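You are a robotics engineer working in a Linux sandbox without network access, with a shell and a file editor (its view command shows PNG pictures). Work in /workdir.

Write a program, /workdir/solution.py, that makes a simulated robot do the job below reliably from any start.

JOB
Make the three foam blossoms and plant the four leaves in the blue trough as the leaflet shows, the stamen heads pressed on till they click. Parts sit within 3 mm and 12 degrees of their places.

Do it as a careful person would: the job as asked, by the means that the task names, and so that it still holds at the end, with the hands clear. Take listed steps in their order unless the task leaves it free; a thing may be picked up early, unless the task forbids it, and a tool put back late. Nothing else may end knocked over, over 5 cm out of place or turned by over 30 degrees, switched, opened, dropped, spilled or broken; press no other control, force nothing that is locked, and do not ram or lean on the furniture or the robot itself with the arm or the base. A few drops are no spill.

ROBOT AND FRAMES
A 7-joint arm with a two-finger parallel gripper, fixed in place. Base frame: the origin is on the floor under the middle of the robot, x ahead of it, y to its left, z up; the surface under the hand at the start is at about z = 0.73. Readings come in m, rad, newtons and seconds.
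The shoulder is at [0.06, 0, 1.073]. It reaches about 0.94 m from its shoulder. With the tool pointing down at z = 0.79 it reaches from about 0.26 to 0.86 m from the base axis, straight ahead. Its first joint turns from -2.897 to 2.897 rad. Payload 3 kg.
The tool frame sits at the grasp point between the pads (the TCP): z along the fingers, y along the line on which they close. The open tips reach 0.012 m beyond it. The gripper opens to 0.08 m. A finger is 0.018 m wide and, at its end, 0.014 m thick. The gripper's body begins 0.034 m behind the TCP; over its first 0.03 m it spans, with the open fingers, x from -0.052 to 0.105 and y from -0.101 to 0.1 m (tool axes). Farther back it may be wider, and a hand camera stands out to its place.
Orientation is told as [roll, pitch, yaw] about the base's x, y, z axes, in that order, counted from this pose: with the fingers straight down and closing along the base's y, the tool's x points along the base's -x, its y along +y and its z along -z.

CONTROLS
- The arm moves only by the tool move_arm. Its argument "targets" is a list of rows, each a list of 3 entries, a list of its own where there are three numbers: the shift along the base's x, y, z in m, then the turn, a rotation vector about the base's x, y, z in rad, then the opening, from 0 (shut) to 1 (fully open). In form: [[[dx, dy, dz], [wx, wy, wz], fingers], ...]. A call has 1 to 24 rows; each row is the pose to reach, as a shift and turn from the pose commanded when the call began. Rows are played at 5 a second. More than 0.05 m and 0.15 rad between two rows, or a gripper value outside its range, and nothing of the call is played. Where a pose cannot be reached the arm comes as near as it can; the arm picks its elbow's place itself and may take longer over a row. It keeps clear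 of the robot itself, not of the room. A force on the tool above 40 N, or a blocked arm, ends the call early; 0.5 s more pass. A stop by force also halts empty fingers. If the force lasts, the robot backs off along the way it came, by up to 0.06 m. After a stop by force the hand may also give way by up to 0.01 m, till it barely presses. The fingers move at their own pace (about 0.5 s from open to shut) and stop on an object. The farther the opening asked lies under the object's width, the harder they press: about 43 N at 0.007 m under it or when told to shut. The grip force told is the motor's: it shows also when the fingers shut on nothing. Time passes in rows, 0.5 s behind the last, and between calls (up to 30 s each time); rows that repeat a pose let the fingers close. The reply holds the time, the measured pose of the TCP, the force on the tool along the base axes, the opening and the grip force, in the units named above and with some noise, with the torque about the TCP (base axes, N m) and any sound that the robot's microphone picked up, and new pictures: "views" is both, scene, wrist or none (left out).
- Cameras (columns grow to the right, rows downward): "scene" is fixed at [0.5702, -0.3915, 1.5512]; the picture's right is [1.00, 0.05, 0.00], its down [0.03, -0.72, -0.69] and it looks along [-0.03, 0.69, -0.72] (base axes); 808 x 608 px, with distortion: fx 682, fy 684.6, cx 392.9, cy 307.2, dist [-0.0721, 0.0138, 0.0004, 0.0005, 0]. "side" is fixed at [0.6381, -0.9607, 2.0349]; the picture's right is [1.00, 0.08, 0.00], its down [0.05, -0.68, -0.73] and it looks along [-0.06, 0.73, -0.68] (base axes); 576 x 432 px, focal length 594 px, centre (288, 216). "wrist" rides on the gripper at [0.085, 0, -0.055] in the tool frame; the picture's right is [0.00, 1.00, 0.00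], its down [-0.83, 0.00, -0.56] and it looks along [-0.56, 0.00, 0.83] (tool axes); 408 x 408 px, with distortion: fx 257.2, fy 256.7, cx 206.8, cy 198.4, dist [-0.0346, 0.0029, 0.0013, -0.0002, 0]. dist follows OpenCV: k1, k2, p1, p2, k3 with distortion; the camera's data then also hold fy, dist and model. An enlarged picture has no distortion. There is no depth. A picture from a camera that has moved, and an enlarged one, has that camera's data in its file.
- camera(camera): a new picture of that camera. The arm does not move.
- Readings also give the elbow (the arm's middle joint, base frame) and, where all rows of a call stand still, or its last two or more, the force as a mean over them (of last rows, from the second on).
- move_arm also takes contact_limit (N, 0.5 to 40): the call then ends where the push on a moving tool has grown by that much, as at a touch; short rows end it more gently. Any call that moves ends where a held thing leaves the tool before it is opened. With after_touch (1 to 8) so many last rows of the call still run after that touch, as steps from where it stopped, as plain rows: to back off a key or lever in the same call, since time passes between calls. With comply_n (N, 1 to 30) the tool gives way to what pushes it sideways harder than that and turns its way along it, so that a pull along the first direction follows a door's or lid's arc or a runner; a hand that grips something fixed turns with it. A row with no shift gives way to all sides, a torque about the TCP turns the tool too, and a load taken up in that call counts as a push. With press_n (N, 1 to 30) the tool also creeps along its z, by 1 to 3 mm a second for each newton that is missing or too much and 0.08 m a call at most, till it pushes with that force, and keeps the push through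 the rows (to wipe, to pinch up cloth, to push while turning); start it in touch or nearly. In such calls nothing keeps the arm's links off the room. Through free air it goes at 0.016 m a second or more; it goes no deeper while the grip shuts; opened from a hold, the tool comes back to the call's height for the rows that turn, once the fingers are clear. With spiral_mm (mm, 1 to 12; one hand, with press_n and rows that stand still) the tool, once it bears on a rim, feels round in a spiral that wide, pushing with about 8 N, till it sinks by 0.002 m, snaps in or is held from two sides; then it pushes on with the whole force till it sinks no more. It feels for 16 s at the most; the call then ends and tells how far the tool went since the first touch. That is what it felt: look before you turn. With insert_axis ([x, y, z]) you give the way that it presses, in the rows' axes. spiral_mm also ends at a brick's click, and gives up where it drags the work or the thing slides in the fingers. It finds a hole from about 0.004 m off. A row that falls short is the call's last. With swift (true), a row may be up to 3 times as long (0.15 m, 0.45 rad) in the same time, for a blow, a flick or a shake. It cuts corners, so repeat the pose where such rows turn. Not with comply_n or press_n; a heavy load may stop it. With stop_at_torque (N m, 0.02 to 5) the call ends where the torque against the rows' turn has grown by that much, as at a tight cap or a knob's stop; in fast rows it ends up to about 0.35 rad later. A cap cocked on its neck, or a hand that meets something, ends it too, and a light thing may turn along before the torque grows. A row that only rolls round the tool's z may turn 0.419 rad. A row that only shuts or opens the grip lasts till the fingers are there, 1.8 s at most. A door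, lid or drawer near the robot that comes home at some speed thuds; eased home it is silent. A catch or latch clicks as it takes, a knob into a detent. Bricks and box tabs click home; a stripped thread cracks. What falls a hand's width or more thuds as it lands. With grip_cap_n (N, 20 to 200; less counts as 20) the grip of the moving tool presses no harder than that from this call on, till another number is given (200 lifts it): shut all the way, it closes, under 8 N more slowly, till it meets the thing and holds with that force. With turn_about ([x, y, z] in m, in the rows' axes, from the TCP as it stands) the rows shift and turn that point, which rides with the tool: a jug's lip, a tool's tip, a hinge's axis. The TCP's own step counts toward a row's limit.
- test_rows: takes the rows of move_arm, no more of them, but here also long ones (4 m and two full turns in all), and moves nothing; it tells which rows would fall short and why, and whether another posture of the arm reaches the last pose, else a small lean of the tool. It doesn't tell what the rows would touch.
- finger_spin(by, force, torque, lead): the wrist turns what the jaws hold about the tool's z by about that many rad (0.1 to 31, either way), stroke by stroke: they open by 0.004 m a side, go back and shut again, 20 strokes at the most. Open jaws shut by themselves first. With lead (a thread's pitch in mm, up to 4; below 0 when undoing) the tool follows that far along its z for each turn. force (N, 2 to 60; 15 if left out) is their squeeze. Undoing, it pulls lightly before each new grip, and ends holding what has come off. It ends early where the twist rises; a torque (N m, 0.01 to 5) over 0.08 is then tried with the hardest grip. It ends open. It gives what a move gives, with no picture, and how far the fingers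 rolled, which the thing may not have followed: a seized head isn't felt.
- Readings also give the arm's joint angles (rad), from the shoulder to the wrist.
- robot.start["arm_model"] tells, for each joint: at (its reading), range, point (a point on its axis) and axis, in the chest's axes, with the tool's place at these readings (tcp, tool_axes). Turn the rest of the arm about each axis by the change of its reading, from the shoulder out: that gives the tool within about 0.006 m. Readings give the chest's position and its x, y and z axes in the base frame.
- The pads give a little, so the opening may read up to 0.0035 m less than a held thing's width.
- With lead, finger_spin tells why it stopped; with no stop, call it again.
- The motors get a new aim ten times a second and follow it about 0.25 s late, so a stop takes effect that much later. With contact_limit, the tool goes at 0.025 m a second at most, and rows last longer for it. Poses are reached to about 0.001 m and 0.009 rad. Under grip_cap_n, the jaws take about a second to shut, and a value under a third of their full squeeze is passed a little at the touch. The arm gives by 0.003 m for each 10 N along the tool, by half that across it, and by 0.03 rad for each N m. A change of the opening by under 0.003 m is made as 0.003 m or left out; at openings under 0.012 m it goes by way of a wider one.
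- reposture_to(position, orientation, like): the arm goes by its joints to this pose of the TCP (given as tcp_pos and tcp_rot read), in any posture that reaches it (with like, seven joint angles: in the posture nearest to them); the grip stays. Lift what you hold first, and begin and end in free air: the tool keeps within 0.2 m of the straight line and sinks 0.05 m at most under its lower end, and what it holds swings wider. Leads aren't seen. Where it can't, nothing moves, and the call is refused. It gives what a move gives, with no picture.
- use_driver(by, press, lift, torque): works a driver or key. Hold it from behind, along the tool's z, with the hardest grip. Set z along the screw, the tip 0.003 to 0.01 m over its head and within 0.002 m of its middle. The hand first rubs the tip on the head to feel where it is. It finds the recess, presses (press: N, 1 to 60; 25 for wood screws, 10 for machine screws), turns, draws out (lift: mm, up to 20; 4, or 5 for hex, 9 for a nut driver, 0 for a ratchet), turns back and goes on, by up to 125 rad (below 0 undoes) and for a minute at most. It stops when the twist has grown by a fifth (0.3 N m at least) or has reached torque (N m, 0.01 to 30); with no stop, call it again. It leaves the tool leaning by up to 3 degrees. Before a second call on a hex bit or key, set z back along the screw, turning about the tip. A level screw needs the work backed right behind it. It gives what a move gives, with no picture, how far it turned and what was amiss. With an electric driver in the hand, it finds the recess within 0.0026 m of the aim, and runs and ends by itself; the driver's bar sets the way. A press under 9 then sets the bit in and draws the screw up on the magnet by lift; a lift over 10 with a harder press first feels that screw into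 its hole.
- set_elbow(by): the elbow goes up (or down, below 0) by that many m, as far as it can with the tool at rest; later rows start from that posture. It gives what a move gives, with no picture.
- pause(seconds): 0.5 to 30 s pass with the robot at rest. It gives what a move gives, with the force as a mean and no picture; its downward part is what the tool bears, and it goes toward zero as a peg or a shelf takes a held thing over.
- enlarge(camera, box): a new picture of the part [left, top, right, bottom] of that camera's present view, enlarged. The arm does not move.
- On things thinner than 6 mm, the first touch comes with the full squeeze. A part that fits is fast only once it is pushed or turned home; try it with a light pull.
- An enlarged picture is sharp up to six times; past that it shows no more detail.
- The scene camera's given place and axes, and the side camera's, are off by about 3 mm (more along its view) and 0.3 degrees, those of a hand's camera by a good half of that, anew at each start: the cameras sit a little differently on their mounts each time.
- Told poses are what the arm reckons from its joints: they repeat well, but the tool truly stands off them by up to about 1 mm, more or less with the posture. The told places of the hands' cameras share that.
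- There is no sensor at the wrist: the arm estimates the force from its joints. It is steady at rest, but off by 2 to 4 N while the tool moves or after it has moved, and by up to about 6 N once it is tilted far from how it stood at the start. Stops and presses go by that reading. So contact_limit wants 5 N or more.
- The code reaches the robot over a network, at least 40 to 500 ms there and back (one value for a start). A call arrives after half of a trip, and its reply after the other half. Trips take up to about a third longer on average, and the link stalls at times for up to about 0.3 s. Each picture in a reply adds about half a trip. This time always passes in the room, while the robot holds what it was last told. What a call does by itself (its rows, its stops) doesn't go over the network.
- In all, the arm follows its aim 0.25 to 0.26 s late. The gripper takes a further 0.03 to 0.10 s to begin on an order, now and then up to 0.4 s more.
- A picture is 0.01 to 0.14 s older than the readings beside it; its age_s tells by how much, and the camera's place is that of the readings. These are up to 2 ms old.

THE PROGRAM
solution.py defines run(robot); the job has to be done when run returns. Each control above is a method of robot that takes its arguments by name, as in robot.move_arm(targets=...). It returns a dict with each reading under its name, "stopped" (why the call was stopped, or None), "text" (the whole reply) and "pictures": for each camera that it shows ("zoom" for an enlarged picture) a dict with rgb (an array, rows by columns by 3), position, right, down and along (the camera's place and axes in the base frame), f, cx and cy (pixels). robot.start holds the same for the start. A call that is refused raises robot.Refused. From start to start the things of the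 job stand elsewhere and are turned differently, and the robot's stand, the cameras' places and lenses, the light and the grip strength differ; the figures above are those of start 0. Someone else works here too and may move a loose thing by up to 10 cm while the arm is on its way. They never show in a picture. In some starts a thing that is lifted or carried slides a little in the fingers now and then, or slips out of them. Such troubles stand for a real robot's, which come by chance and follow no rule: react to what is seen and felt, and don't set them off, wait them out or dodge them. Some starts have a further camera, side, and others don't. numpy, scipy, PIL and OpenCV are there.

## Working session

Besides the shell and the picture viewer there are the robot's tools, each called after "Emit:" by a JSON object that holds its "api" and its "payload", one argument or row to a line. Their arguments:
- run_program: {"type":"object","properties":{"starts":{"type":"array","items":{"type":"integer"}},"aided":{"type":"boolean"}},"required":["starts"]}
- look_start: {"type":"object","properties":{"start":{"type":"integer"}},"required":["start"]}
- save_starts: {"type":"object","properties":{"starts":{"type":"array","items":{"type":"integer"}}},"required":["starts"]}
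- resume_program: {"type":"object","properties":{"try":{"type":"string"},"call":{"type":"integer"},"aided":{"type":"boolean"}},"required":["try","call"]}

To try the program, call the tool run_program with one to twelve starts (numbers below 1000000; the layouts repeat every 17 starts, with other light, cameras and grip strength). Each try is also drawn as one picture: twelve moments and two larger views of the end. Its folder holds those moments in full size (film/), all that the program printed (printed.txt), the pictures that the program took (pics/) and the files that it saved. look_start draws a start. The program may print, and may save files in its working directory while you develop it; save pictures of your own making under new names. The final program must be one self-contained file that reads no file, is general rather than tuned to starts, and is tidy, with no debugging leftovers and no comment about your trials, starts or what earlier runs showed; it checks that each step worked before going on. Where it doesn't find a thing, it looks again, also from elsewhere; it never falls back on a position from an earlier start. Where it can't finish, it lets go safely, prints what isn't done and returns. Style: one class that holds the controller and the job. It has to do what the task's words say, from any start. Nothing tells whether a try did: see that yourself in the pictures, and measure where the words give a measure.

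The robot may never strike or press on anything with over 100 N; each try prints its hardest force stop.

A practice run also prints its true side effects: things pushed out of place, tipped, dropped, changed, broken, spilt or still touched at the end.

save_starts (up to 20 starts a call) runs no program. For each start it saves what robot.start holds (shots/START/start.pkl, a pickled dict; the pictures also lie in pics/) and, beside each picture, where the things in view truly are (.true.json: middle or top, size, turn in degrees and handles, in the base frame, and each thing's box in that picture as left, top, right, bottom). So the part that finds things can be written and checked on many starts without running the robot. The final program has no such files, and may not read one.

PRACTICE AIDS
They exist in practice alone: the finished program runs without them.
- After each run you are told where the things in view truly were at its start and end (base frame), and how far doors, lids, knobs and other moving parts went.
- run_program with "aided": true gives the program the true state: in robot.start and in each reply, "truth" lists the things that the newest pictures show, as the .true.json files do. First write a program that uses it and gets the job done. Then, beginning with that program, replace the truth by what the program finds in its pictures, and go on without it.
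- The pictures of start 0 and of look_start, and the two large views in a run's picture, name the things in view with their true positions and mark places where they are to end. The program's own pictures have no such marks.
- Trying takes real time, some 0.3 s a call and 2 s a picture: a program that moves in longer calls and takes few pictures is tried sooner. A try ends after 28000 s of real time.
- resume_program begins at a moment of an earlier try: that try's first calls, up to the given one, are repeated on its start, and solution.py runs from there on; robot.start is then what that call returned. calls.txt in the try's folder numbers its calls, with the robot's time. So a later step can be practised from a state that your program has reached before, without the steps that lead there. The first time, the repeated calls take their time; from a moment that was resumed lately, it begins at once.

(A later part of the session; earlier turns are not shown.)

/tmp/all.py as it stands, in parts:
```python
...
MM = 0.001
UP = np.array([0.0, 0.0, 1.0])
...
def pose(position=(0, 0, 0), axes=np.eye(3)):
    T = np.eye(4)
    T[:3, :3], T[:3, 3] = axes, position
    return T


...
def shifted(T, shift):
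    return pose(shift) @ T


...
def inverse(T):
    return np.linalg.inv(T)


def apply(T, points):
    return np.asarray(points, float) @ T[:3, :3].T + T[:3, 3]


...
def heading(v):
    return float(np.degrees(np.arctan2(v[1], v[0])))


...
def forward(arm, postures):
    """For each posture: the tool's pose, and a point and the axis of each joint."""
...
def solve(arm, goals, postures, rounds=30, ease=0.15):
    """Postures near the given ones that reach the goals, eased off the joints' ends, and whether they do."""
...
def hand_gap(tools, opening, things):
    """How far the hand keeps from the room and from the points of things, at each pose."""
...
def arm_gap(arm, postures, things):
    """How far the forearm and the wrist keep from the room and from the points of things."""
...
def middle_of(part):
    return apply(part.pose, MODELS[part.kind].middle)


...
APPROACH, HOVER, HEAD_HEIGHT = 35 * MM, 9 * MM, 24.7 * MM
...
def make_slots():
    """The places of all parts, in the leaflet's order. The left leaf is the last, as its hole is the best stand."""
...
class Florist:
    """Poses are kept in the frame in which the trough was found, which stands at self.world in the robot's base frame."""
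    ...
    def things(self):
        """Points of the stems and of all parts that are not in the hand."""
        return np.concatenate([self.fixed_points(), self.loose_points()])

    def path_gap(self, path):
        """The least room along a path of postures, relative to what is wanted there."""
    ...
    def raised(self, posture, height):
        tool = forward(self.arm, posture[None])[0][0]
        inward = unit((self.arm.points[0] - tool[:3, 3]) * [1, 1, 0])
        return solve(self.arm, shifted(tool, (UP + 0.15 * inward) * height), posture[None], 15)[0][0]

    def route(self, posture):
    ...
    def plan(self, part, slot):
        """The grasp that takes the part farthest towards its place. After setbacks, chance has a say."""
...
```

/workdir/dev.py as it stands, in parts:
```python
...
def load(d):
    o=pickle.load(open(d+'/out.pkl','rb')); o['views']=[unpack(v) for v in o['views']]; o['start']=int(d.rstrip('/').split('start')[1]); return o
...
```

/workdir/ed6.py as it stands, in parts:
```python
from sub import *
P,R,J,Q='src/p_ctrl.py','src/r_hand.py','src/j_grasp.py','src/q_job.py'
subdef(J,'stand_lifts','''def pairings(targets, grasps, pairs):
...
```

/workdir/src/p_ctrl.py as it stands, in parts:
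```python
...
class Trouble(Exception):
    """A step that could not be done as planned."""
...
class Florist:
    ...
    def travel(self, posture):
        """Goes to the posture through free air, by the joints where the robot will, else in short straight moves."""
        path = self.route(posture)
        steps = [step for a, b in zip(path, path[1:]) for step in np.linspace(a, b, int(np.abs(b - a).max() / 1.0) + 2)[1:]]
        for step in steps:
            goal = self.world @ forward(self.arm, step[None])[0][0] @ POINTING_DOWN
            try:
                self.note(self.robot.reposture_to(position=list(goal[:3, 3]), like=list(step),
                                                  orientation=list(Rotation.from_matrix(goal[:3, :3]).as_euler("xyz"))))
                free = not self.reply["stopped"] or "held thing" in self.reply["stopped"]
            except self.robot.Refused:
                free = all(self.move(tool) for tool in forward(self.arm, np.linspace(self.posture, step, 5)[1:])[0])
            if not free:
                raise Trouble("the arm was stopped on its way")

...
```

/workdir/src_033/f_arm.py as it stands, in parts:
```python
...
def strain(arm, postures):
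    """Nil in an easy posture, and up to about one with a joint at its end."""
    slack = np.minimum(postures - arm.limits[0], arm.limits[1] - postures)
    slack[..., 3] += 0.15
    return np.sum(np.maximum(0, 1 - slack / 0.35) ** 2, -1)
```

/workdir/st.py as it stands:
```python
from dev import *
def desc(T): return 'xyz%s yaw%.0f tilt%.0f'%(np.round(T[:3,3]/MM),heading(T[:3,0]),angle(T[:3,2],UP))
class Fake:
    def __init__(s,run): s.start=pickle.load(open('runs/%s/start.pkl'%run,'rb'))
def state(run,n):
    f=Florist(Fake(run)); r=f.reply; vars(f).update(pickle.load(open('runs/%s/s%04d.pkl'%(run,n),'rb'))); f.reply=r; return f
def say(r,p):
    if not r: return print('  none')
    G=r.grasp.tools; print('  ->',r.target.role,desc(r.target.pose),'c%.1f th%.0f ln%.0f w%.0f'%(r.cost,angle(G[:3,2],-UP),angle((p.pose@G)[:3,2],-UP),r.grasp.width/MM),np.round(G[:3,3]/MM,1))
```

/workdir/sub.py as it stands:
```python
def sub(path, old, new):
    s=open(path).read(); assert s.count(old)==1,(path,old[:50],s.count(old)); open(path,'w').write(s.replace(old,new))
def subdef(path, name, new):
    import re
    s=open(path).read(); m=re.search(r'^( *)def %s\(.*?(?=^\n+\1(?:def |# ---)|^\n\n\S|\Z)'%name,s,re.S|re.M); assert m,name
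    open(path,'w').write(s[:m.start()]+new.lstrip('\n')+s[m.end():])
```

```bash
cd /workdir && export OMP_NUM_THREADS=1 OPENBLAS_NUM_THREADS=1 && cat > chk20.py <<'E'
from st import *
# route regression: for all loose parts at a state, plan, then route from lifted posture to hover posture
def trial(run,n,kind,verbose=False):
    f=state(run,n); slots=[s for s in make_slots() if s.kind==kind]; q0=f.posture.copy()
    for part in [p for p in f.loose if p.kind==kind and p.sure]:
      for slot in [s for s in slots if s.name not in f.planted]:
        f.held=None; f.posture=q0
        try: pl=f.plan(part,slot)
        except Trouble as e: print(' ',e); continue
        f.opening=pl.grasp.spread
        first=solve(f.arm,part.pose@pl.grasp.tools@pose(UP*-APPROACH),pl.first[None],12)[0][0]
        out=[]
        t=time.time()
        try: out.append(len(f.route(first)))
        except Trouble: out.append('X')
        keep=f.loose; f.loose=[p for p in keep if p is not part]; f.held=part; part.in_hand=inverse(pl.grasp.tools); f.opening=pl.grasp.width
        f.posture=solve(f.arm,shifted(part.pose@pl.grasp.tools,UP*.045),pl.first[None],12)[0][0]
        last=solve(f.arm,shifted(pl.target.pose,pl.target.way*(pl.target.rise+HOVER))@pl.grasp.tools,pl.last[None],12)[0][0]
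        try:
            path=f.route(last); out.append((len(path),round(f.path_gap(path)/MM)))
        except Trouble: out.append('X')
        print(run,slot.name[-10:],np.round(middle_of(part)/MM),out,'%.1fs'%(time.time()-t),np.round(f.posture,1),np.round(last,1))
        f.loose=keep; f.held=None
if __name__=='__main__':
    trial('033_start25',1253,'head'); trial('033_start30',1131,'head'); trial('033_start21',425,'leaf'); trial('033_start26',1337,'head')
E
python chk20.py
```

```text
033_start25  blossom 1 [292.  28. -26.] [4, 'X'] 0.4s [-0.2  1.   0.7  1.6 -1.4  0.9 -1.4] [ 2.2  1.4 -1.2  2.1  0.   0.4  1.7]
033_start25  blossom 2 [292.  28. -26.] [4, (4, 0)] 0.4s [-0.2  0.9  0.6  1.7 -1.7  0.8 -1. ] [ 0.2  0.5  0.3  2.1  1.4  0.8 -2.4]
033_start25  blossom 3 [292.  28. -26.] [4, (4, 0)] 0.2s [-0.2  1.   0.7  1.6 -1.4  0.9 -1.4] [-0.5  1.3  1.   1.5  0.1  1.2 -2. ]
033_start25  blossom 1 [286. -28. -32.] [4, 'X'] 0.3s [-0.1  1.1  0.6  1.2 -0.6  1.4  0.2] [ 2.1  1.2 -1.2  2.   0.1  0.6  1.6]
033_start25  blossom 2 [286. -28. -32.] [4, (4, 0)] 0.3s [-0.1  1.1  0.6  1.2 -0.6  1.4  0.2] [ 0.2  0.5  0.3  2.1  1.4  0.8 -2.4]
033_start25  blossom 3 [286. -28. -32.] [4, (4, 0)] 0.2s [-0.1  1.1  0.6  1.2 -0.6  1.4  0.2] [-0.4  1.3  1.   1.4 -0.   1.4 -1.9]
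033_start25  blossom 1 [401. -31. -37.] [4, (4, 0)] 0.2s [-0.7  1.2  0.9  1.6 -1.6  0.5 -2.2] [-0.1  1.2  1.1  1.4 -0.4  1.5 -2. ]
033_start25  blossom 2 [401. -31. -37.] [4, (4, -1)] 0.2s [-0.7  1.2  0.9  1.6 -1.6  0.5 -2.2] [-0.7  1.2  1.2  2.1 -0.9  0.5 -0.7]
033_start25  blossom 3 [401. -31. -37.] [4, (4, 0)] 0.1s [-0.7  1.2  0.9  1.6 -1.6  0.5 -2.2] [-0.7  1.2  1.2  2.  -0.7  0.6 -1. ]
033_start30  blossom 1 [281.   1. -29.] [4, (4, 0)] 0.3s [-0.   1.2  0.4  0.9 -0.2  1.1  0.3] [-0.4  1.1  1.2  2.  -2.4  0.5  1.4]
033_start30  blossom 2 [281.   1. -29.] [4, (4, 0)] 0.3s [-0.1  1.2  0.4  0.9 -0.2  1.1  0.3] [-0.6  1.2  1.2  1.8 -0.3  0.6 -1.3]
033_start30  blossom 3 [281.   1. -29.] [4, (4, 0)] 0.2s [-0.1  1.2  0.4  0.9 -0.2  1.1  0.3] [-0.5  1.2  1.1  1.6 -0.2  0.8 -1.5]
033_start30  blossom 1 [241. -14. -28.] [4, (4, 0)] 0.2s [-0.2  1.   0.6  1.5 -1.   0.8 -1.9] [ 0.1  1.2  0.9  1.1 -0.3  1.5 -2.1]
033_start30  blossom 2 [241. -14. -28.] [4, (4, 0)] 0.2s [-0.2  1.   0.6  1.5 -1.   0.8 -1.9] [-0.4  1.   1.1  1.8 -0.2  0.6 -1.4]
033_start30  blossom 3 [241. -14. -28.] [4, (4, 0)] 0.2s [-0.2  1.   0.6  1.5 -1.   0.8 -1.9] [-0.5  1.2  1.1  1.6 -0.3  0.8 -1.4]
033_start30  blossom 1 [ 410. -117.  -40.] [4, 'X'] 0.3s [-0.   1.1  0.3  1.1 -0.9  1.2 -1.2] [ 1.9  1.3 -1.2  1.9  0.1  0.5  1.6]
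033_start30  blossom 2 [ 410. -117.  -40.] [4, (4, 0)] 0.3s [-0.   1.1  0.3  1.1 -0.9  1.2 -1.2] [-0.5  1.1  1.1  1.9  0.3  0.4 -1.8]
033_start30  blossom 3 [ 410. -117.  -40.] [4, (4, 0)] 0.2s [-0.1  1.1  0.3  1.1 -0.8  1.1 -1.3] [-0.4  1.2  0.9  1.3  0.4  1.2 -2. ]
033_start21 leaf 1 [ 313. -208.  -26.] ['X', (4, 0)] 0.6s [ 0.9  0.9 -0.9  2.   1.   0.6  0.3] [ 0.6  1.   0.6  1.6 -1.4  1.9 -0.4]
033_start26  blossom 1 [ 283. -125.  -27.] [4, 'X'] 0.4s [-0.5  0.8  0.9  2.  -1.   1.3 -0.2] [ 2.4  1.2 -1.2  2.   0.1  0.7  1.7]
033_start26  blossom 2 [ 283. -125.  -27.] [4, (4, 0)] 0.3s [-0.5  0.8  0.9  2.  -1.   1.3 -0.2] [-0.1  1.2  1.   1.4 -0.1  1.7 -2.1]
033_start26  blossom 3 [ 283. -125.  -27.] [4, (4, 0)] 0.3s [-0.5  0.8  0.9  2.  -1.   1.3 -0.2] [-0.1  1.2  0.9  1.2 -0.1  1.8 -2.3]
033_start26  blossom 1 [247. -58. -28.] [4, (4, 0)] 0.3s [-0.7  0.9  1.   2.2 -1.4  0.8 -1.2] [-0.5  1.3  1.2  2.2 -1.6  0.4  0.1]
033_start26  blossom 2 [247. -58. -28.] [4, (4, -2)] 0.2s [-0.7  0.9  1.1  2.2 -1.4  0.8 -1.2] [-0.7  1.2  1.3  2.3 -1.8  0.5  0.5]
033_start26  blossom 3 [247. -58. -28.] [4, (4, 0)] 0.2s [-0.7  0.9  1.   2.2 -1.4  0.8 -1.2] [-0.7  0.9  1.2  2.3 -2.2  0.6  1.5]
033_start26  blossom 1 [416.  22. -39.] [4, (4, 0)] 0.5s [ 0.8  0.9 -0.7  1.8  1.4  0.6  1.8] [ 2.4  1.2 -1.2  2.2  0.1  0.5  1.7]
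033_start26  blossom 2 [416.  22. -39.] [4, 'X'] 0.6s [ 0.8  0.9 -0.7  1.8  1.4  0.6  1.8] [-0.3  1.2  1.2  1.6 -0.2  1.5 -2. ]
033_start26  blossom 3 [416.  22. -39.] [4, 'X'] 0.5s [ 0.8  0.9 -0.7  1.8  1.4  0.6  1.8] [-0.7  1.3  1.2  2.  -0.2  0.9 -1.7]
```

```bash
cd /workdir && export OMP_NUM_THREADS=1 OPENBLAS_NUM_THREADS=1 && cat > chk21.py <<'E'
from chk20 import *
old=Florist.route
def route(self,posture):
    try: return old(self,posture)
    except Trouble:
        for h in (0.1,0.27):
            path=[self.posture,self.raised(self.posture,h),self.raised(posture,h),posture]
            steps=np.concatenate([np.linspace(a,b,6) for a,b in zip(path,path[1:])]); tools=forward(self.arm,steps)[0]
            print('   h',h,'hand',np.round(hand_gap(tools,self.opening,self.things())/MM),'\n         arm',np.round(arm_gap(self.arm,steps,self.things())/MM),'\n    mid',np.round(tools[8,:3,3]/MM))
        raise
Florist.route=route
trial('033_start25',1253,'head');trial('033_start21',425,'leaf'); trial('033_start26',1337,'head')
E
python chk21.py | grep -B6 "'X'"
```

```text
   h 0.1 hand [  50.   63.   74.   84.   91.   97.   97.  -41. -133. -118.  -50.   67.   67.   54.   39.   22.    4.    1.] 
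         arm [ 69.  85. 102. 118. 135. 150. 150. -37. -62. -66. -13. 140. 140. 123. 106.  88.  70.  53.] 
    mid [  43. -129. -166.]
   h 0.27 hand [ 50.  93. 122. 143. 170. 174. 174.  17. -29. -39.  -9. 161. 161. 131. 108.  87.  39.   1.] 
         arm [ 69. 124. 178. 228. 273. 311. 311.  88. -34.  -7.  77. 293. 293. 252. 206. 156. 105.  53.] 
    mid [ 75. -84. -44.]
033_start25  blossom 1 [292.  28. -26.] [4, 'X'] 0.4s [-0.2  1.   0.7  1.6 -1.4  0.9 -1.4] [ 2.2  1.4 -1.2  2.1  0.   0.4  1.7]
--
   h 0.1 hand [ 38.  48.  57.  61.  68.  81.  81. -29. -90. -86. -11.  73.  73.  60.  45.  31.  24.  12.] 
         arm [109. 130. 150. 170. 173. 189. 189.  -9. -67. -69.  -3. 175. 175. 157. 140. 122. 103.  84.] 
    mid [ 64. -73. -91.]
   h 0.27 hand [ 38.  62.  95. 143. 155. 188. 188.  37. -29. -28.  51. 190. 190. 168. 131.  88.  45.  12.] 
         arm [109. 165. 201. 241. 275. 310. 310. 141.  26.  33. 153. 334. 334. 289. 241. 190. 138.  84.] 
    mid [ 84. -40.  52.]
033_start25  blossom 1 [286. -28. -32.] [4, 'X'] 0.4s [-0.1  1.1  0.6  1.2 -0.6  1.4  0.2] [ 2.1  1.2 -1.2  2.   0.1  0.6  1.6]
--
   h 0.1 hand [ 13.  14.  31.  37.  43.  48.  48.  -5. -53. -57.   1. 102. 102.  88.  69.  49.  27.   9.] 
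         arm [ 71.  91. 111. 131. 150. 169. 169.  43. -10.  13.  63. 203. 203. 186. 167. 147. 125. 103.] 
    mid [   0. -171.  -71.]
   h 0.27 hand [ 13.  27.  78. 135. 181. 216. 216.  66.   3.  33.  76. 204. 204. 175. 157. 116.  74.   9.] 
         arm [ 71. 131. 192. 249. 298. 338. 338. 163.  86. 103. 212. 373. 373. 332. 282. 229. 173. 103.] 
    mid [  25. -145.   50.]
033_start21 leaf 1 [ 313. -208.  -26.] ['X', (4, 0)] 0.6s [ 0.9  0.9 -0.9  2.   1.   0.6  0.3] [ 0.6  1.   0.6  1.6 -1.4  1.9 -0.4]
   h 0.1 hand [  35.   42.   55.   60.   72.   83.   83.   -9.  -86. -119.  -35.   75.   75.   60.   46.   32.   20.   12.] 
         arm [101. 123. 142. 156. 169. 182. 182.   7. -55. -60. -27. 180. 180. 163. 145. 127. 109.  90.] 
    mid [ 102. -202.  -90.]
   h 0.27 hand [ 40.  81. 136. 180. 202. 205. 205. 118.  15. -22. -27. 184. 184. 162. 131.  87.  44.  12.] 
         arm [101. 192. 252. 309. 333. 331. 331. 228.  59. -19.  39. 337. 337. 291. 243. 193. 142.  90.] 
    mid [ 114. -124.   65.]
033_start26  blossom 1 [ 283. -125.  -27.] [4, 'X'] 0.5s [-0.5  0.8  0.9  2.  -1.   1.3 -0.2] [ 2.4  1.2 -1.2  2.   0.1  0.7  1.7]
--
   h 0.1 hand [ 39.  57.  65.  84.  99. 108. 108. -10. -59. -68. -18.  53.  53.  40.  29.  11.   9.   3.] 
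         arm [103. 123. 144. 163. 180. 198. 198.  73. -10. -44.  10. 152. 152. 139. 127. 114.  99.  80.] 
    mid [127. -29. -90.]
   h 0.27 hand [ 39.  83. 105. 129. 168. 191. 191.  53. -37. -33.  -8. 167. 167. 152. 105.  64.  22.   3.] 
         arm [103. 148. 196. 249. 291. 348. 348. 147.   4. -49.  89. 257. 257. 221. 185. 151. 119.  80.] 
    mid [144. -77. -60.]
033_start26  blossom 2 [416.  22. -39.] [4, 'X'] 0.6s [ 0.8  0.9 -0.7  1.8  1.4  0.6  1.8] [-0.3  1.2  1.2  1.6 -0.2  1.5 -2. ]
   h 0.1 hand [  39.   60.   79.   84.   99.  109.  109.  -33. -109. -113.  -25.   76.   76.   62.   48.   39.   31.   14.] 
         arm [103. 123. 144. 163. 180. 198. 198.  70. -42. -47.  22. 185. 185. 169. 153. 134. 115.  95.] 
    mid [ 201. -109. -139.]
   h 0.27 hand [  31.   65.  104.  129.  168.  191.  191.   19. -115.  -78.  -18.  182.  182.  164.  129.   88.   49.   14.] 
         arm [103. 148. 196. 249. 291. 348. 348. 124. -41. -50.  63. 325. 325. 300. 251. 200. 148.  95.] 
    mid [ 199. -175. -126.]
033_start26  blossom 3 [416.  22. -39.] [4, 'X'] 0.6s [ 0.8  0.9 -0.7  1.8  1.4  0.6  1.8] [-0.7  1.3  1.2  2.  -0.2  0.9 -1.7]
```

```bash
cd /workdir && grep -H REFUSED runs/03[23]_*/log.txt | sed -e 's/.log.txt: *REFUSED//; s/reposture_to it found no way there; nothing moved//; s/runs.//; s/  */ /g' | awk '{print}' | cut -c1-200 | awk 'NR%1==0' | head -40; python - <<'E'
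import pickle
s=pickle.load(open('/workdir/runs/033_start22/start.pkl','rb')); print(s['arm_model']['range'], s['arm_model']['point'])
E
```

```text
032_start16 551 from [ 1.738 0.586 -0.686 1.957 0.534 1.07 -0.037] to [ 2.563 0.7964 -1.4086 2.2456 0.8455 0.6852 0.2779] [0.3015 0.5127 0.9545]
032_start16 1639 from [ 1.927 0.559 -1.035 2.154 0.25 0.993 1.508] to [ 2.5779 1.1335 -1.796 2.2296 0.0748 0.9493 1.4098] [0.4175 0.3726 1.143 ]
032_start16 1644 from [ 2.756 0.525 -1.799 2.19 -0.628 1.115 1.922] to [ 2.2881 1.3159 -1.2429 2.1668 0.2678 0.6839 1.7135] [0.4455 0.4019 0.873 ]
032_start16 1651 from [ 2.232 1.166 -1.199 2.175 0.009 0.665 1.892] to [ 2.3234 1.2102 -1.3038 2.2145 0.1405 0.6995 1.7412] [0.4415 0.3962 0.9131]
032_start16 1666 from [ 2.269 0.274 -1.147 2.328 0.524 0.724 1.503] to [ 2.4541 1.1791 -1.5834 2.2039 0.1581 0.9342 1.5353] [0.4294 0.3833 1.0435]
032_start16 1674 from [ 2.257 1.314 -1.25 2.108 0.283 0.791 1.712] to [ 2.3081 1.2754 -1.3244 2.1485 0.2628 0.8185 1.6665] [0.4425 0.3977 0.9143]
032_start16 1684 from [ 2.093 0.922 -1.304 2.056 0.553 1.03 1.511] to [ 2.3039 1.314 -1.3223 2.1192 0.2441 0.8648 1.6983] [0.4424 0.3981 0.9133]
032_start16 1704 from [ 2.108 0.75 -1.246 2.168 0.339 0.789 1.403] to [ 2.3197 1.237 -1.3311 2.1328 0.2029 0.8577 1.6228] [0.4336 0.4054 0.924 ]
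032_start16 1712 from [ 2.265 1.265 -1.255 2.098 0.216 0.82 1.67 ] to [ 2.3182 1.2277 -1.3314 2.1351 0.1972 0.8493 1.6241] [0.4343 0.4062 0.9251]
032_start16 1717 from [ 2.295 1.152 -1.307 2.136 0.093 0.838 1.696] to [ 2.2994 1.1907 -1.3544 2.1506 0.3114 0.844 1.573 ] [0.4408 0.3982 0.928 ]
032_start16 1726 from [ 2.292 1.168 -1.349 2.15 0.284 0.843 1.587] to [ 2.3171 1.294 -1.341 2.099 0.1104 0.9238 1.684 ] [0.4384 0.4013 0.9368]
032_start16 1734 from [ 2.269 1.326 -1.271 2.059 0.133 0.906 1.726] to [ 2.3166 1.2841 -1.341 2.0989 0.1066 0.9257 1.6828] [0.4377 0.4017 0.9376]
032_start16 1743 from [ 2.239 1.222 -1.272 2.096 0.175 0.845 1.634] to [ 2.3563 1.1428 -1.4505 2.1532 0.119 0.9225 1.5378] [0.439 0.3916 0.9901]
032_start16 1782 from [ 2.135 0.45 -1.223 2.231 0.197 1. 1.438] to [ 2.5921 1.0891 -1.8087 2.2261 0.0659 0.9561 1.3147] [0.416 0.3732 1.1452]
032_start16 1787 from [ 2.782 0.508 -1.827 2.185 -0.607 1.114 1.805] to [ 2.2762 1.2503 -1.2366 2.1824 0.2301 0.6599 1.6292] [0.4439 0.4026 0.8752]
032_start16 1794 from [ 2.225 1.122 -1.199 2.183 0.003 0.651 1.787] to [ 2.3146 1.1485 -1.303 2.2206 0.108 0.6868 1.6556] [0.4402 0.3988 0.9162]
032_start16 1899 from [ 1.868 0.517 -1.045 2.185 0.496 1.033 1.232] to [ 2.5474 1.1276 -1.8635 2.1914 0.3637 1.0434 1.0611] [0.4167 0.3724 1.1459]
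032_start16 1904 from [ 1.002 -0.138 0.061 2.142 -0.836 1.302 1.929] to [ 2.2804 1.2547 -1.2746 2.2002 0.6161 0.6648 1.2711] [0.4447 0.4016 0.876 ]
032_start16 2397 from [ 2.21 1.204 -1.267 2.096 0.075 0.74 1.555] to [ 2.3404 1.0926 -1.4591 2.1576 0.0009 0.8208 1.4559] [0.4565 0.4026 1.0085]
032_start16 2478 from [ 1.819 0.183 -0.792 2.215 0.773 0.82 1.246] to [ 2.4707 1.0901 -1.5905 2.2983 0.1396 0.6648 1.3486] [0.4471 0.3923 1.0452]
033_start20 370 from [ 1.299 0.326 -0.093 2.115 0.091 0.735 0.269] to [ 1.7076 0.7202 -0.5635 1.8725 -0.8209 1.3889 -0.712 ] [0.4167 0.4299 0.9041]
033_start22 481 from [ 1.81 0.915 -1.611 2.506 1.14 0.611 -1.042] to [ 2.5574 0.7627 -1.4827 2.1455 0.3616 1.0875 -1.5013] [0.3045 0.4581 0.9849]
033_start22 1504 from [ 1.836 0.792 -1.337 2.22 0.572 0.846 1.014] to [ 2.5952 1.2047 -1.9143 2.2823 0.6444 0.8236 0.6495] [0.4199 0.392 1.1703]
033_start22 1542 from [ 1.778 0.656 -1.227 2.272 0.831 0.749 1.075] to [ 2.553 1.1585 -1.6945 2.3304 0.6772 0.7054 0.7236] [0.4239 0.4045 1.0656]
033_start22 1547 from [ 2.684 0.55 -1.773 2.36 -0.325 0.595 1.424] to [ 2.3433 1.2614 -1.2834 2.2679 0.9178 0.4685 0.7812] [0.4409 0.4234 0.8956]
033_start22 1561 from [ 2.272 0.738 -1.311 2.344 -0.168 0.394 1.525] to [ 2.39 1.2041 -1.3742 2.2981 0.8077 0.5203 0.8263] [0.4378 0.4188 0.9356]
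033_start22 1566 from [ 2.267 0.738 -1.309 2.349 -0.175 0.374 1.511] to [ 2.3377 1.2585 -1.2866 2.2606 0.8844 0.4849 0.8265] [0.4418 0.4233 0.8956]
033_start22 1583 from [ 2.279 0.78 -1.311 2.32 -0.075 0.45 1.504] to [ 2.3918 1.2066 -1.3734 2.3014 0.8285 0.5138 0.8083] [0.4378 0.4186 0.9355]
033_start22 1588 from [ 2.281 0.763 -1.316 2.36 -0.105 0.353 1.457] to [ 2.3389 1.259 -1.285 2.2638 0.9034 0.4771 0.8093] [0.4418 0.4231 0.8955]
033_start22 1619 from [ 2.309 0.824 -1.326 2.374 0.051 0.318 1.319] to [ 2.3954 1.2128 -1.3719 2.3054 0.8418 0.5041 0.7915] [0.4376 0.4187 0.9357]
033_start22 1624 from [ 2.306 0.833 -1.325 2.361 0.061 0.344 1.333] to [ 2.3425 1.2645 -1.2833 2.2674 0.916 0.4673 0.7931] [0.4416 0.4231 0.8957]
033_start22 2115 from [-0.436 0.248 0.852 2.232 -1.227 0.562 -1.485] to [-1.0161 1.036 1.6338 2.2644 -0.403 0.7632 -0.9812] [0.498 0.3307 1.047 ]
033_start23 1326 from [ 2.005 0.777 -1.168 2.194 1.737 0.408 -0.361] to [ 2.523 0.8456 -1.2293 2.4547 2.0698 0.3179 0.2523] [0.3294 0.4224 0.8819]
033_start23 1331 from [ 2.33 0.606 -1.068 2.375 2.257 0.101 -0.106] to [ 2.3399 1.0925 -1.0111 2.2982 2.3877 0.3984 0.1148] [0.3374 0.4351 0.7819]
033_start23 1345 from [ 2.276 0.866 -0.97 2.342 2.459 0.291 -0.124] to [ 2.3992 0.8067 -1.0873 2.417 2.2994 0.2812 0.0137] [0.3196 0.4156 0.8407]
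033_start25 823 from [ 2.077 0.716 -0.96 2.08 0.072 1.246 0.504] to [ 2.691 0.9467 -1.7322 2.2395 0.5977 0.9844 0.918 ] [0.3351 0.4481 1.0533]
033_start25 839 from [ 2.199 1.082 -1.042 2.122 0.869 0.543 0.942] to [ 2.5186 0.879 -1.4776 2.2569 0.6095 0.772 0.9699] [0.3573 0.4574 0.9671]
033_start26 7 from [ 1.841 0.258 -0.81 2.372 0.871 0.677 1.41 ] to [ 2.6849 0.6839 -1.5946 2.5693 1.8266 0.2902 1.5273] [0.3812 0.3709 0.9765]
033_start26 1001 from [ 1.85 0.443 -1.049 2.157 0.56 0.778 1.531] to [ 2.2418 0.7887 -0.6677 1.7928 0.6615 0.7969 1.5382] [0.0183 0.6453 0.8211]
033_start26 1019 from [ 2.161 0.833 -0.578 1.756 0.646 0.749 1.548] to [ 2.221 0.7818 -0.6481 1.7903 0.6499 0.7925 1.5427] [0.0196 0.6464 0.821 ]
[[-2.86234, 2.86234], [-1.72788, 1.72788], [-2.86234, 2.86234], [0.10472, 3.03687], [-2.86234, 2.86234], [-0.57596, 3.12414], [-3.64774, 2.07694]] [[0.06, 0.0, 0.0], [0.06, 0.0, 0.0], [0.0365, -0.0158, 0.3147], [0.1047, 0.0301, 0.3221], [0.389, 0.2212, 0.1301], [0.389, 0.2212, 0.1301], [0.462, 0.2703, 0.023]]
```

```bash
cd /workdir && export OMP_NUM_THREADS=1 OPENBLAS_NUM_THREADS=1 && python - <<'E'
from st import *
for run in sorted(glob.glob('runs/033_*')):
    r=run[5:]; n=int(sorted(glob.glob(run+'/s[0-9]*.pkl'))[0][-8:-4]); f=state(r,n)
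    P=apply(f.world,np.array([(-.45,-.2,0),(-.45,.1,0),(-.095,.02,0),(.45,-.2,0),(.45,.1,0)]))-[.06,0,0]
    print(r,round(heading(f.world[:3,0])),np.round(np.arctan2(P[:,1],P[:,0]),2),np.round(np.linalg.norm(P[:,:2],axis=1),2))
E
```

```text
033_start20 -45 [ 1.53  1.27  0.81 -0.14  0.14] [0.55 0.79 0.62 0.66 0.88]
033_start21 -45 [ 1.46  1.22  0.73 -0.18  0.1 ] [0.51 0.77 0.62 0.7  0.91]
033_start22 -45 [ 1.72  1.41  0.99 -0.1   0.2 ] [0.59 0.8  0.58 0.55 0.78]
033_start23 -45 [ 1.4   1.19  0.74 -0.12  0.13] [0.56 0.82 0.67 0.73 0.95]
033_start24 -45 [ 1.54  1.3   0.89 -0.03  0.22] [0.62 0.86 0.68 0.66 0.89]
033_start25 -45 [ 1.53  1.27  0.81 -0.13  0.14] [0.55 0.8  0.62 0.66 0.88]
033_start26 -45 [ 1.72  1.41  0.99 -0.1   0.21] [0.59 0.8  0.58 0.55 0.78]
033_start27 -45 [ 1.42  1.22  0.81 -0.02  0.2 ] [0.62 0.88 0.72 0.73 0.96]
033_start28 -44 [ 1.53  1.28  0.81 -0.13  0.14] [0.54 0.79 0.62 0.67 0.88]
033_start30 -45 [ 1.4   1.19  0.74 -0.12  0.13] [0.56 0.82 0.67 0.73 0.95]
033_start31 -45 [ 1.47  1.24  0.81 -0.08  0.17] [0.59 0.84 0.67 0.69 0.92]
033_start32 0 [2.21 1.97 1.47 0.57 0.85] [0.49 0.75 0.62 0.73 0.92]
```

```bash
cd /workdir && export OMP_NUM_THREADS=1 OPENBLAS_NUM_THREADS=1 && python - <<'E'
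from sub import *
sub('src/f_arm.py','''    """Nil in an easy posture, and up to about one with a joint at its end."""''','''    """Nil in an easy posture, and up to about one with a joint at its end or the elbow swung far out."""''')
sub('src/f_arm.py','''    return np.sum(np.maximum(0, 1 - slack / 0.35) ** 2, -1)''','''    return np.sum(np.maximum(0, 1 - slack / 0.35) ** 2, -1) + 4 * np.clip(np.abs(postures[..., 2] * postures[..., 1]) - 1, 0, 0.5) ** 2''')
subdef('src/p_ctrl.py','route','''
    def arch(self, first, last):
        """Postures in short steps after the first, up to the last, with which the tool does not sag."""
        steps = np.linspace(first, last, int(np.abs(last - first).max() / 0.9) + 2)
        tools = forward(self.arm, steps)[0]
        tools[:, 2, 3] = np.maximum(tools[:, 2, 3], np.linspace(*tools[[0, -1], 2, 3], len(steps)))
        return [*solve(self.arm, tools, steps, 10, 0)[0][1:-1], last]

    def route(self, posture):
        routes = []
        for first, second in ((0, 0), (0.04, 0.04), (0.09, 0.03), (0.03, 0.09), (0.1, 0.1), (0.17, 0.17), (0.27, 0.27)):
            via = [self.raised(self.posture, first), self.raised(posture, second)] if first else []
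            path = [self.posture]
            for corner in via + [posture]:
                path += self.arch(path[-1], corner)
            routes.append((self.path_gap(path), path))
            if routes[-1][0] > -3 * MM:
                return path
        gap, path = max(routes, key=lambda route: route[0])
        if gap < -20 * MM:
            raise Trouble("no free way")
        return path
''')
sub('src/p_ctrl.py','''        path = self.route(posture)
        steps = [step for a, b in zip(path, path[1:]) for step in np.linspace(a, b, int(np.abs(b - a).max() / 1.0) + 2)[1:]]
        for step in steps:
''','''        for step in self.route(posture)[1:]:
''')
E
python chk20.py | cut -c1-150; grep -n -B2 -A1 "is not in the fingers" runs/033_start2[05]/log.txt | grep -v look | cut -c1-220 | head -30
```

```text
033_start25  blossom 1 [292.  28. -26.] [5, (6, 0)] 0.6s [-0.1  0.9  0.4  1.5 -0.7  0.8  1.3] [ 1.   1.1  0.2  1.3 -1.3  2.  -0.7]
033_start25  blossom 2 [292.  28. -26.] [5, (7, 0)] 0.4s [-0.2  0.9  0.6  1.7 -1.7  0.8 -1. ] [ 0.2  0.5  0.3  2.1  1.4  0.8 -2.4]
033_start25  blossom 3 [292.  28. -26.] [5, (6, 0)] 0.3s [-0.2  1.   0.7  1.6 -1.4  0.9 -1.4] [-0.4  1.1  0.9  1.5  0.4  1.3 -2.1]
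033_start25  blossom 1 [286. -28. -32.] [4, (6, 0)] 0.5s [-0.1  1.1  0.6  1.2 -0.6  1.4  0.2] [ 2.1  1.2 -1.2  2.  -0.1  0.6  1.7]
033_start25  blossom 2 [286. -28. -32.] [4, (6, 0)] 0.4s [-0.1  1.1  0.6  1.2 -0.6  1.4  0.2] [ 0.2  0.5  0.3  2.1  1.4  0.8 -2.4]
033_start25  blossom 3 [286. -28. -32.] [4, (6, 0)] 0.3s [-0.1  1.1  0.6  1.2 -0.6  1.4  0.2] [-0.3  1.1  0.8  1.4  0.3  1.4 -2.1]
033_start25  blossom 1 [401. -31. -37.] [6, (5, 0)] 0.3s [-0.7  1.2  0.9  1.6 -1.6  0.5 -2.2] [ 0.2  0.9  0.7  1.4  0.   1.4 -2.3]
033_start25  blossom 2 [401. -31. -37.] [6, (5, -1)] 0.2s [-0.7  1.2  0.9  1.6 -1.6  0.5 -2.2] [-0.   0.8  0.7  1.5  0.1  1.3 -2.2]
033_start25  blossom 3 [401. -31. -37.] [6, (5, 0)] 0.2s [-0.6  1.1  0.8  1.6 -1.1  0.5 -2.5] [-0.2  1.   0.8  1.5  0.2  1.3 -2.1]
033_start30  blossom 1 [281.   1. -29.] [6, (6, 0)] 0.5s [-0.   1.2  0.4  0.9 -0.2  1.1  0.3] [ 1.8  1.1 -1.   1.8 -0.   0.7  1.7]
033_start30  blossom 2 [281.   1. -29.] [6, (6, -2)] 0.3s [-0.1  1.2  0.4  0.9 -0.2  1.1  0.3] [-0.4  0.9  1.   1.8  0.3  0.6 -1.7]
033_start30  blossom 3 [281.   1. -29.] [6, (6, 0)] 0.2s [-0.1  1.2  0.4  0.9 -0.2  1.1  0.3] [-0.4  1.   0.9  1.6  0.2  0.8 -1.8]
033_start30  blossom 1 [241. -14. -28.] [4, (4, 0)] 0.4s [-0.2  1.   0.6  1.5 -1.   0.8 -1.9] [ 0.1  1.1  0.8  1.1 -0.2  1.5 -2.1]
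033_start30  blossom 2 [241. -14. -28.] [4, (4, 0)] 0.3s [-0.2  1.   0.6  1.5 -1.   0.8 -1.9] [-0.4  1.   1.1  1.8 -0.2  0.6 -1.4]
033_start30  blossom 3 [241. -14. -28.] [4, (4, 0)] 0.3s [-0.2  1.   0.6  1.5 -1.   0.8 -1.9] [-0.4  1.1  1.   1.6 -0.2  0.8 -1.5]
033_start30  blossom 1 [ 410. -117.  -40.] [4, (7, 0)] 0.4s [ 0.   1.2  0.2  1.  -1.   1.2 -1.1] [ 1.2  0.6 -0.5  2.   2.3  0.4 -2.2]
033_start30  blossom 2 [ 410. -117.  -40.] [4, (6, 0)] 0.3s [-0.   1.1  0.3  1.1 -0.9  1.2 -1.2] [ 0.1  0.6  0.3  1.8  1.3  0.8 -2.3]
033_start30  blossom 3 [ 410. -117.  -40.] [4, (5, -3)] 0.2s [-0.1  1.1  0.3  1.1 -0.8  1.1 -1.3] [-0.4  1.2  0.9  1.3  0.4  1.2 -2. ]
033_start21 leaf 1 [ 313. -208.  -26.] [7, (6, -3)] 0.7s [ 0.9  0.9 -0.9  2.   1.   0.6  0.3] [ 0.6  1.   0.6  1.6 -1.4  1.9 -0.4]
033_start26  blossom 1 [ 283. -125.  -27.] [5, (7, -10)] 0.7s [-0.6  0.8  0.9  2.1 -1.   1.1 -0.2] [ 1.5  0.4 -0.4  2.3 -2.5  0.8 -3.3]
033_start26  blossom 2 [ 283. -125.  -27.] [5, (6, 0)] 0.4s [-0.5  0.8  0.9  2.  -1.   1.3 -0.2] [ 0.1  1.   0.7  1.4  0.2  1.7 -2.3]
033_start26  blossom 3 [ 283. -125.  -27.] [5, (6, 0)] 0.3s [-0.5  0.8  0.9  2.  -1.   1.3 -0.2] [ 0.   1.1  0.7  1.2  0.1  1.8 -2.4]
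033_start26  blossom 1 [247. -58. -28.] [6, (6, 0)] 0.4s [-0.7  0.9  1.1  2.2 -1.4  0.8 -1.2] [-0.3  0.9  1.2  2.3 -2.2  0.6  1.5]
033_start26  blossom 2 [247. -58. -28.] [6, (6, 0)] 0.4s [-0.8  0.9  1.   2.2 -1.5  0.7 -1. ] [-0.5  0.9  1.2  2.3 -2.1  0.6  1.5]
033_start26  blossom 3 [247. -58. -28.] [6, (7, -2)] 0.3s [-0.7  0.9  1.   2.2 -1.4  0.8 -1.2] [-0.7  0.9  1.2  2.3 -2.2  0.6  1.5]
033_start26  blossom 1 [416.  22. -39.] [6, (8, 0)] 0.7s [ 0.7  0.9 -0.5  1.8  1.7  0.5  1.4] [ 0.3  1.1  0.9  1.2 -0.3  1.8 -2.4]
033_start26  blossom 2 [416.  22. -39.] [6, (8, -2)] 0.5s [ 0.8  0.9 -0.7  1.8  1.4  0.6  1.8] [ 0.   0.9  0.7  1.6  0.3  1.5 -2.3]
033_start26  blossom 3 [416.  22. -39.] [6, (8, 0)] 0.4s [ 0.8  0.9 -0.7  1.8  1.4  0.6  1.8] [-0.4  0.8  0.9  2.   0.5  0.9 -2.2]
runs/033_start20/log.txt-36- plan 0.9s xyz[286.  159.6 -39.9] yaw-158.1 tilt90.1 -> rest xyz[286.2 -16.1 -31.8] yaw-120.0 tilt90.0 c19.8 G [42.5 12.4 22.2] th109 ln20 w15
runs/033_start20/log.txt:37:  !! study_held the leaf is not in the fingers | #236 t324 tcp[245.2 166.7  31.9] ln20 w0.7 g28.7 F[-3.7  1.3 -4.3] fit0.87 n1 sq-0.00 d031
--
runs/033_start20/log.txt-140- plan 0.4s xyz[-176.3 -149.6  -40. ] yaw-1.3 tilt0.0 -> home xyz[95.  22.  31.5] yaw-72.0 tilt0.0 c0.1 G [-0.8 -0.6 15.2] th0 ln0 w33
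runs/033_start20/log.txt-141-    stop 594 stopped in row 4: the held thing left the tool; the commanded pose is now the measured one
runs/033_start20/log.txt:142:  !! study_held the calyx is not in the fingers | #597 t784 tcp[-177.4 -151.    20. ] ln0 w23.0 g0.0 F[-1.8 -1.4 -3.3] fit0.99 n1 sq0.00 d080
--
runs/033_start25/log.txt-5- plan 1.0s xyz[252.9 130.8 -35.7] yaw-72.8 tilt53.1 -> rest xyz[274.7 -84.1 -31.8] yaw-60.0 tilt90.0 c20.0 G [26.8 13.4 25.6] th67 ln25 w15
runs/033_start25/log.txt:6:  !! study_held the leaf is not in the fingers | #109 t155 tcp[251.9  94.8  25.5] ln25 w1.8 g17.2 F[ 0.9 -1.4  0.2] fit0.82 n1 sq-0.00 d014
--
runs/033_start25/log.txt-31- plan 1.0s xyz[241.9 137.5 -36.3] yaw-44.0 tilt56.7 -> rest xyz[ 258.5 -108.   -31.8] yaw0.0 tilt90.0 c20.1 G [20.  12.6 23.7] th61 ln21 w10
runs/033_start25/log.txt:32:  !! study_held the leaf is not in the fingers | #216 t296 tcp[251.  110.9  27.1] ln22 w1.6 g17.9 F[ 1.8 -0.8  0.3] fit0.81 n1 sq-0.00 d029
--
runs/033_start25/log.txt-70- plan 1.0s xyz[250.3 142.1 -36.4] yaw-34.0 tilt57.5 -> rest xyz[ 258.5 -108.   -31.8] yaw0.0 tilt90.0 c19.8 G [32.6 11.6 27.3] th60 ln31 w10
runs/033_start25/log.txt:71:  !! study_held the leaf is not in the fingers | #346 t458 tcp[271.5 107.4  26.3] ln31 w1.6 g17.9 F[ 1.8 -0.8  0.2] fit0.87 n1 sq0.00 d049
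--
runs/033_start25/log.txt-114- plan 0.8s xyz[261.8 155.  -35.9] yaw-40.9 tilt57.3 -> rest xyz[ 253.8 -123.9  -31.8] yaw60.0 tilt90.0 c20.5 G [33.1 11.3 27.4] th59 ln36 w15
runs/033_start25/log.txt:115:  !! study_held the leaf is not in the fingers | #521 t690 tcp[279.3 117.9  26.4] ln36 w1.8 g16.7 F[ 1.8 -2.1 -0.6] fit0.80 n1 sq-0.00 d075
```

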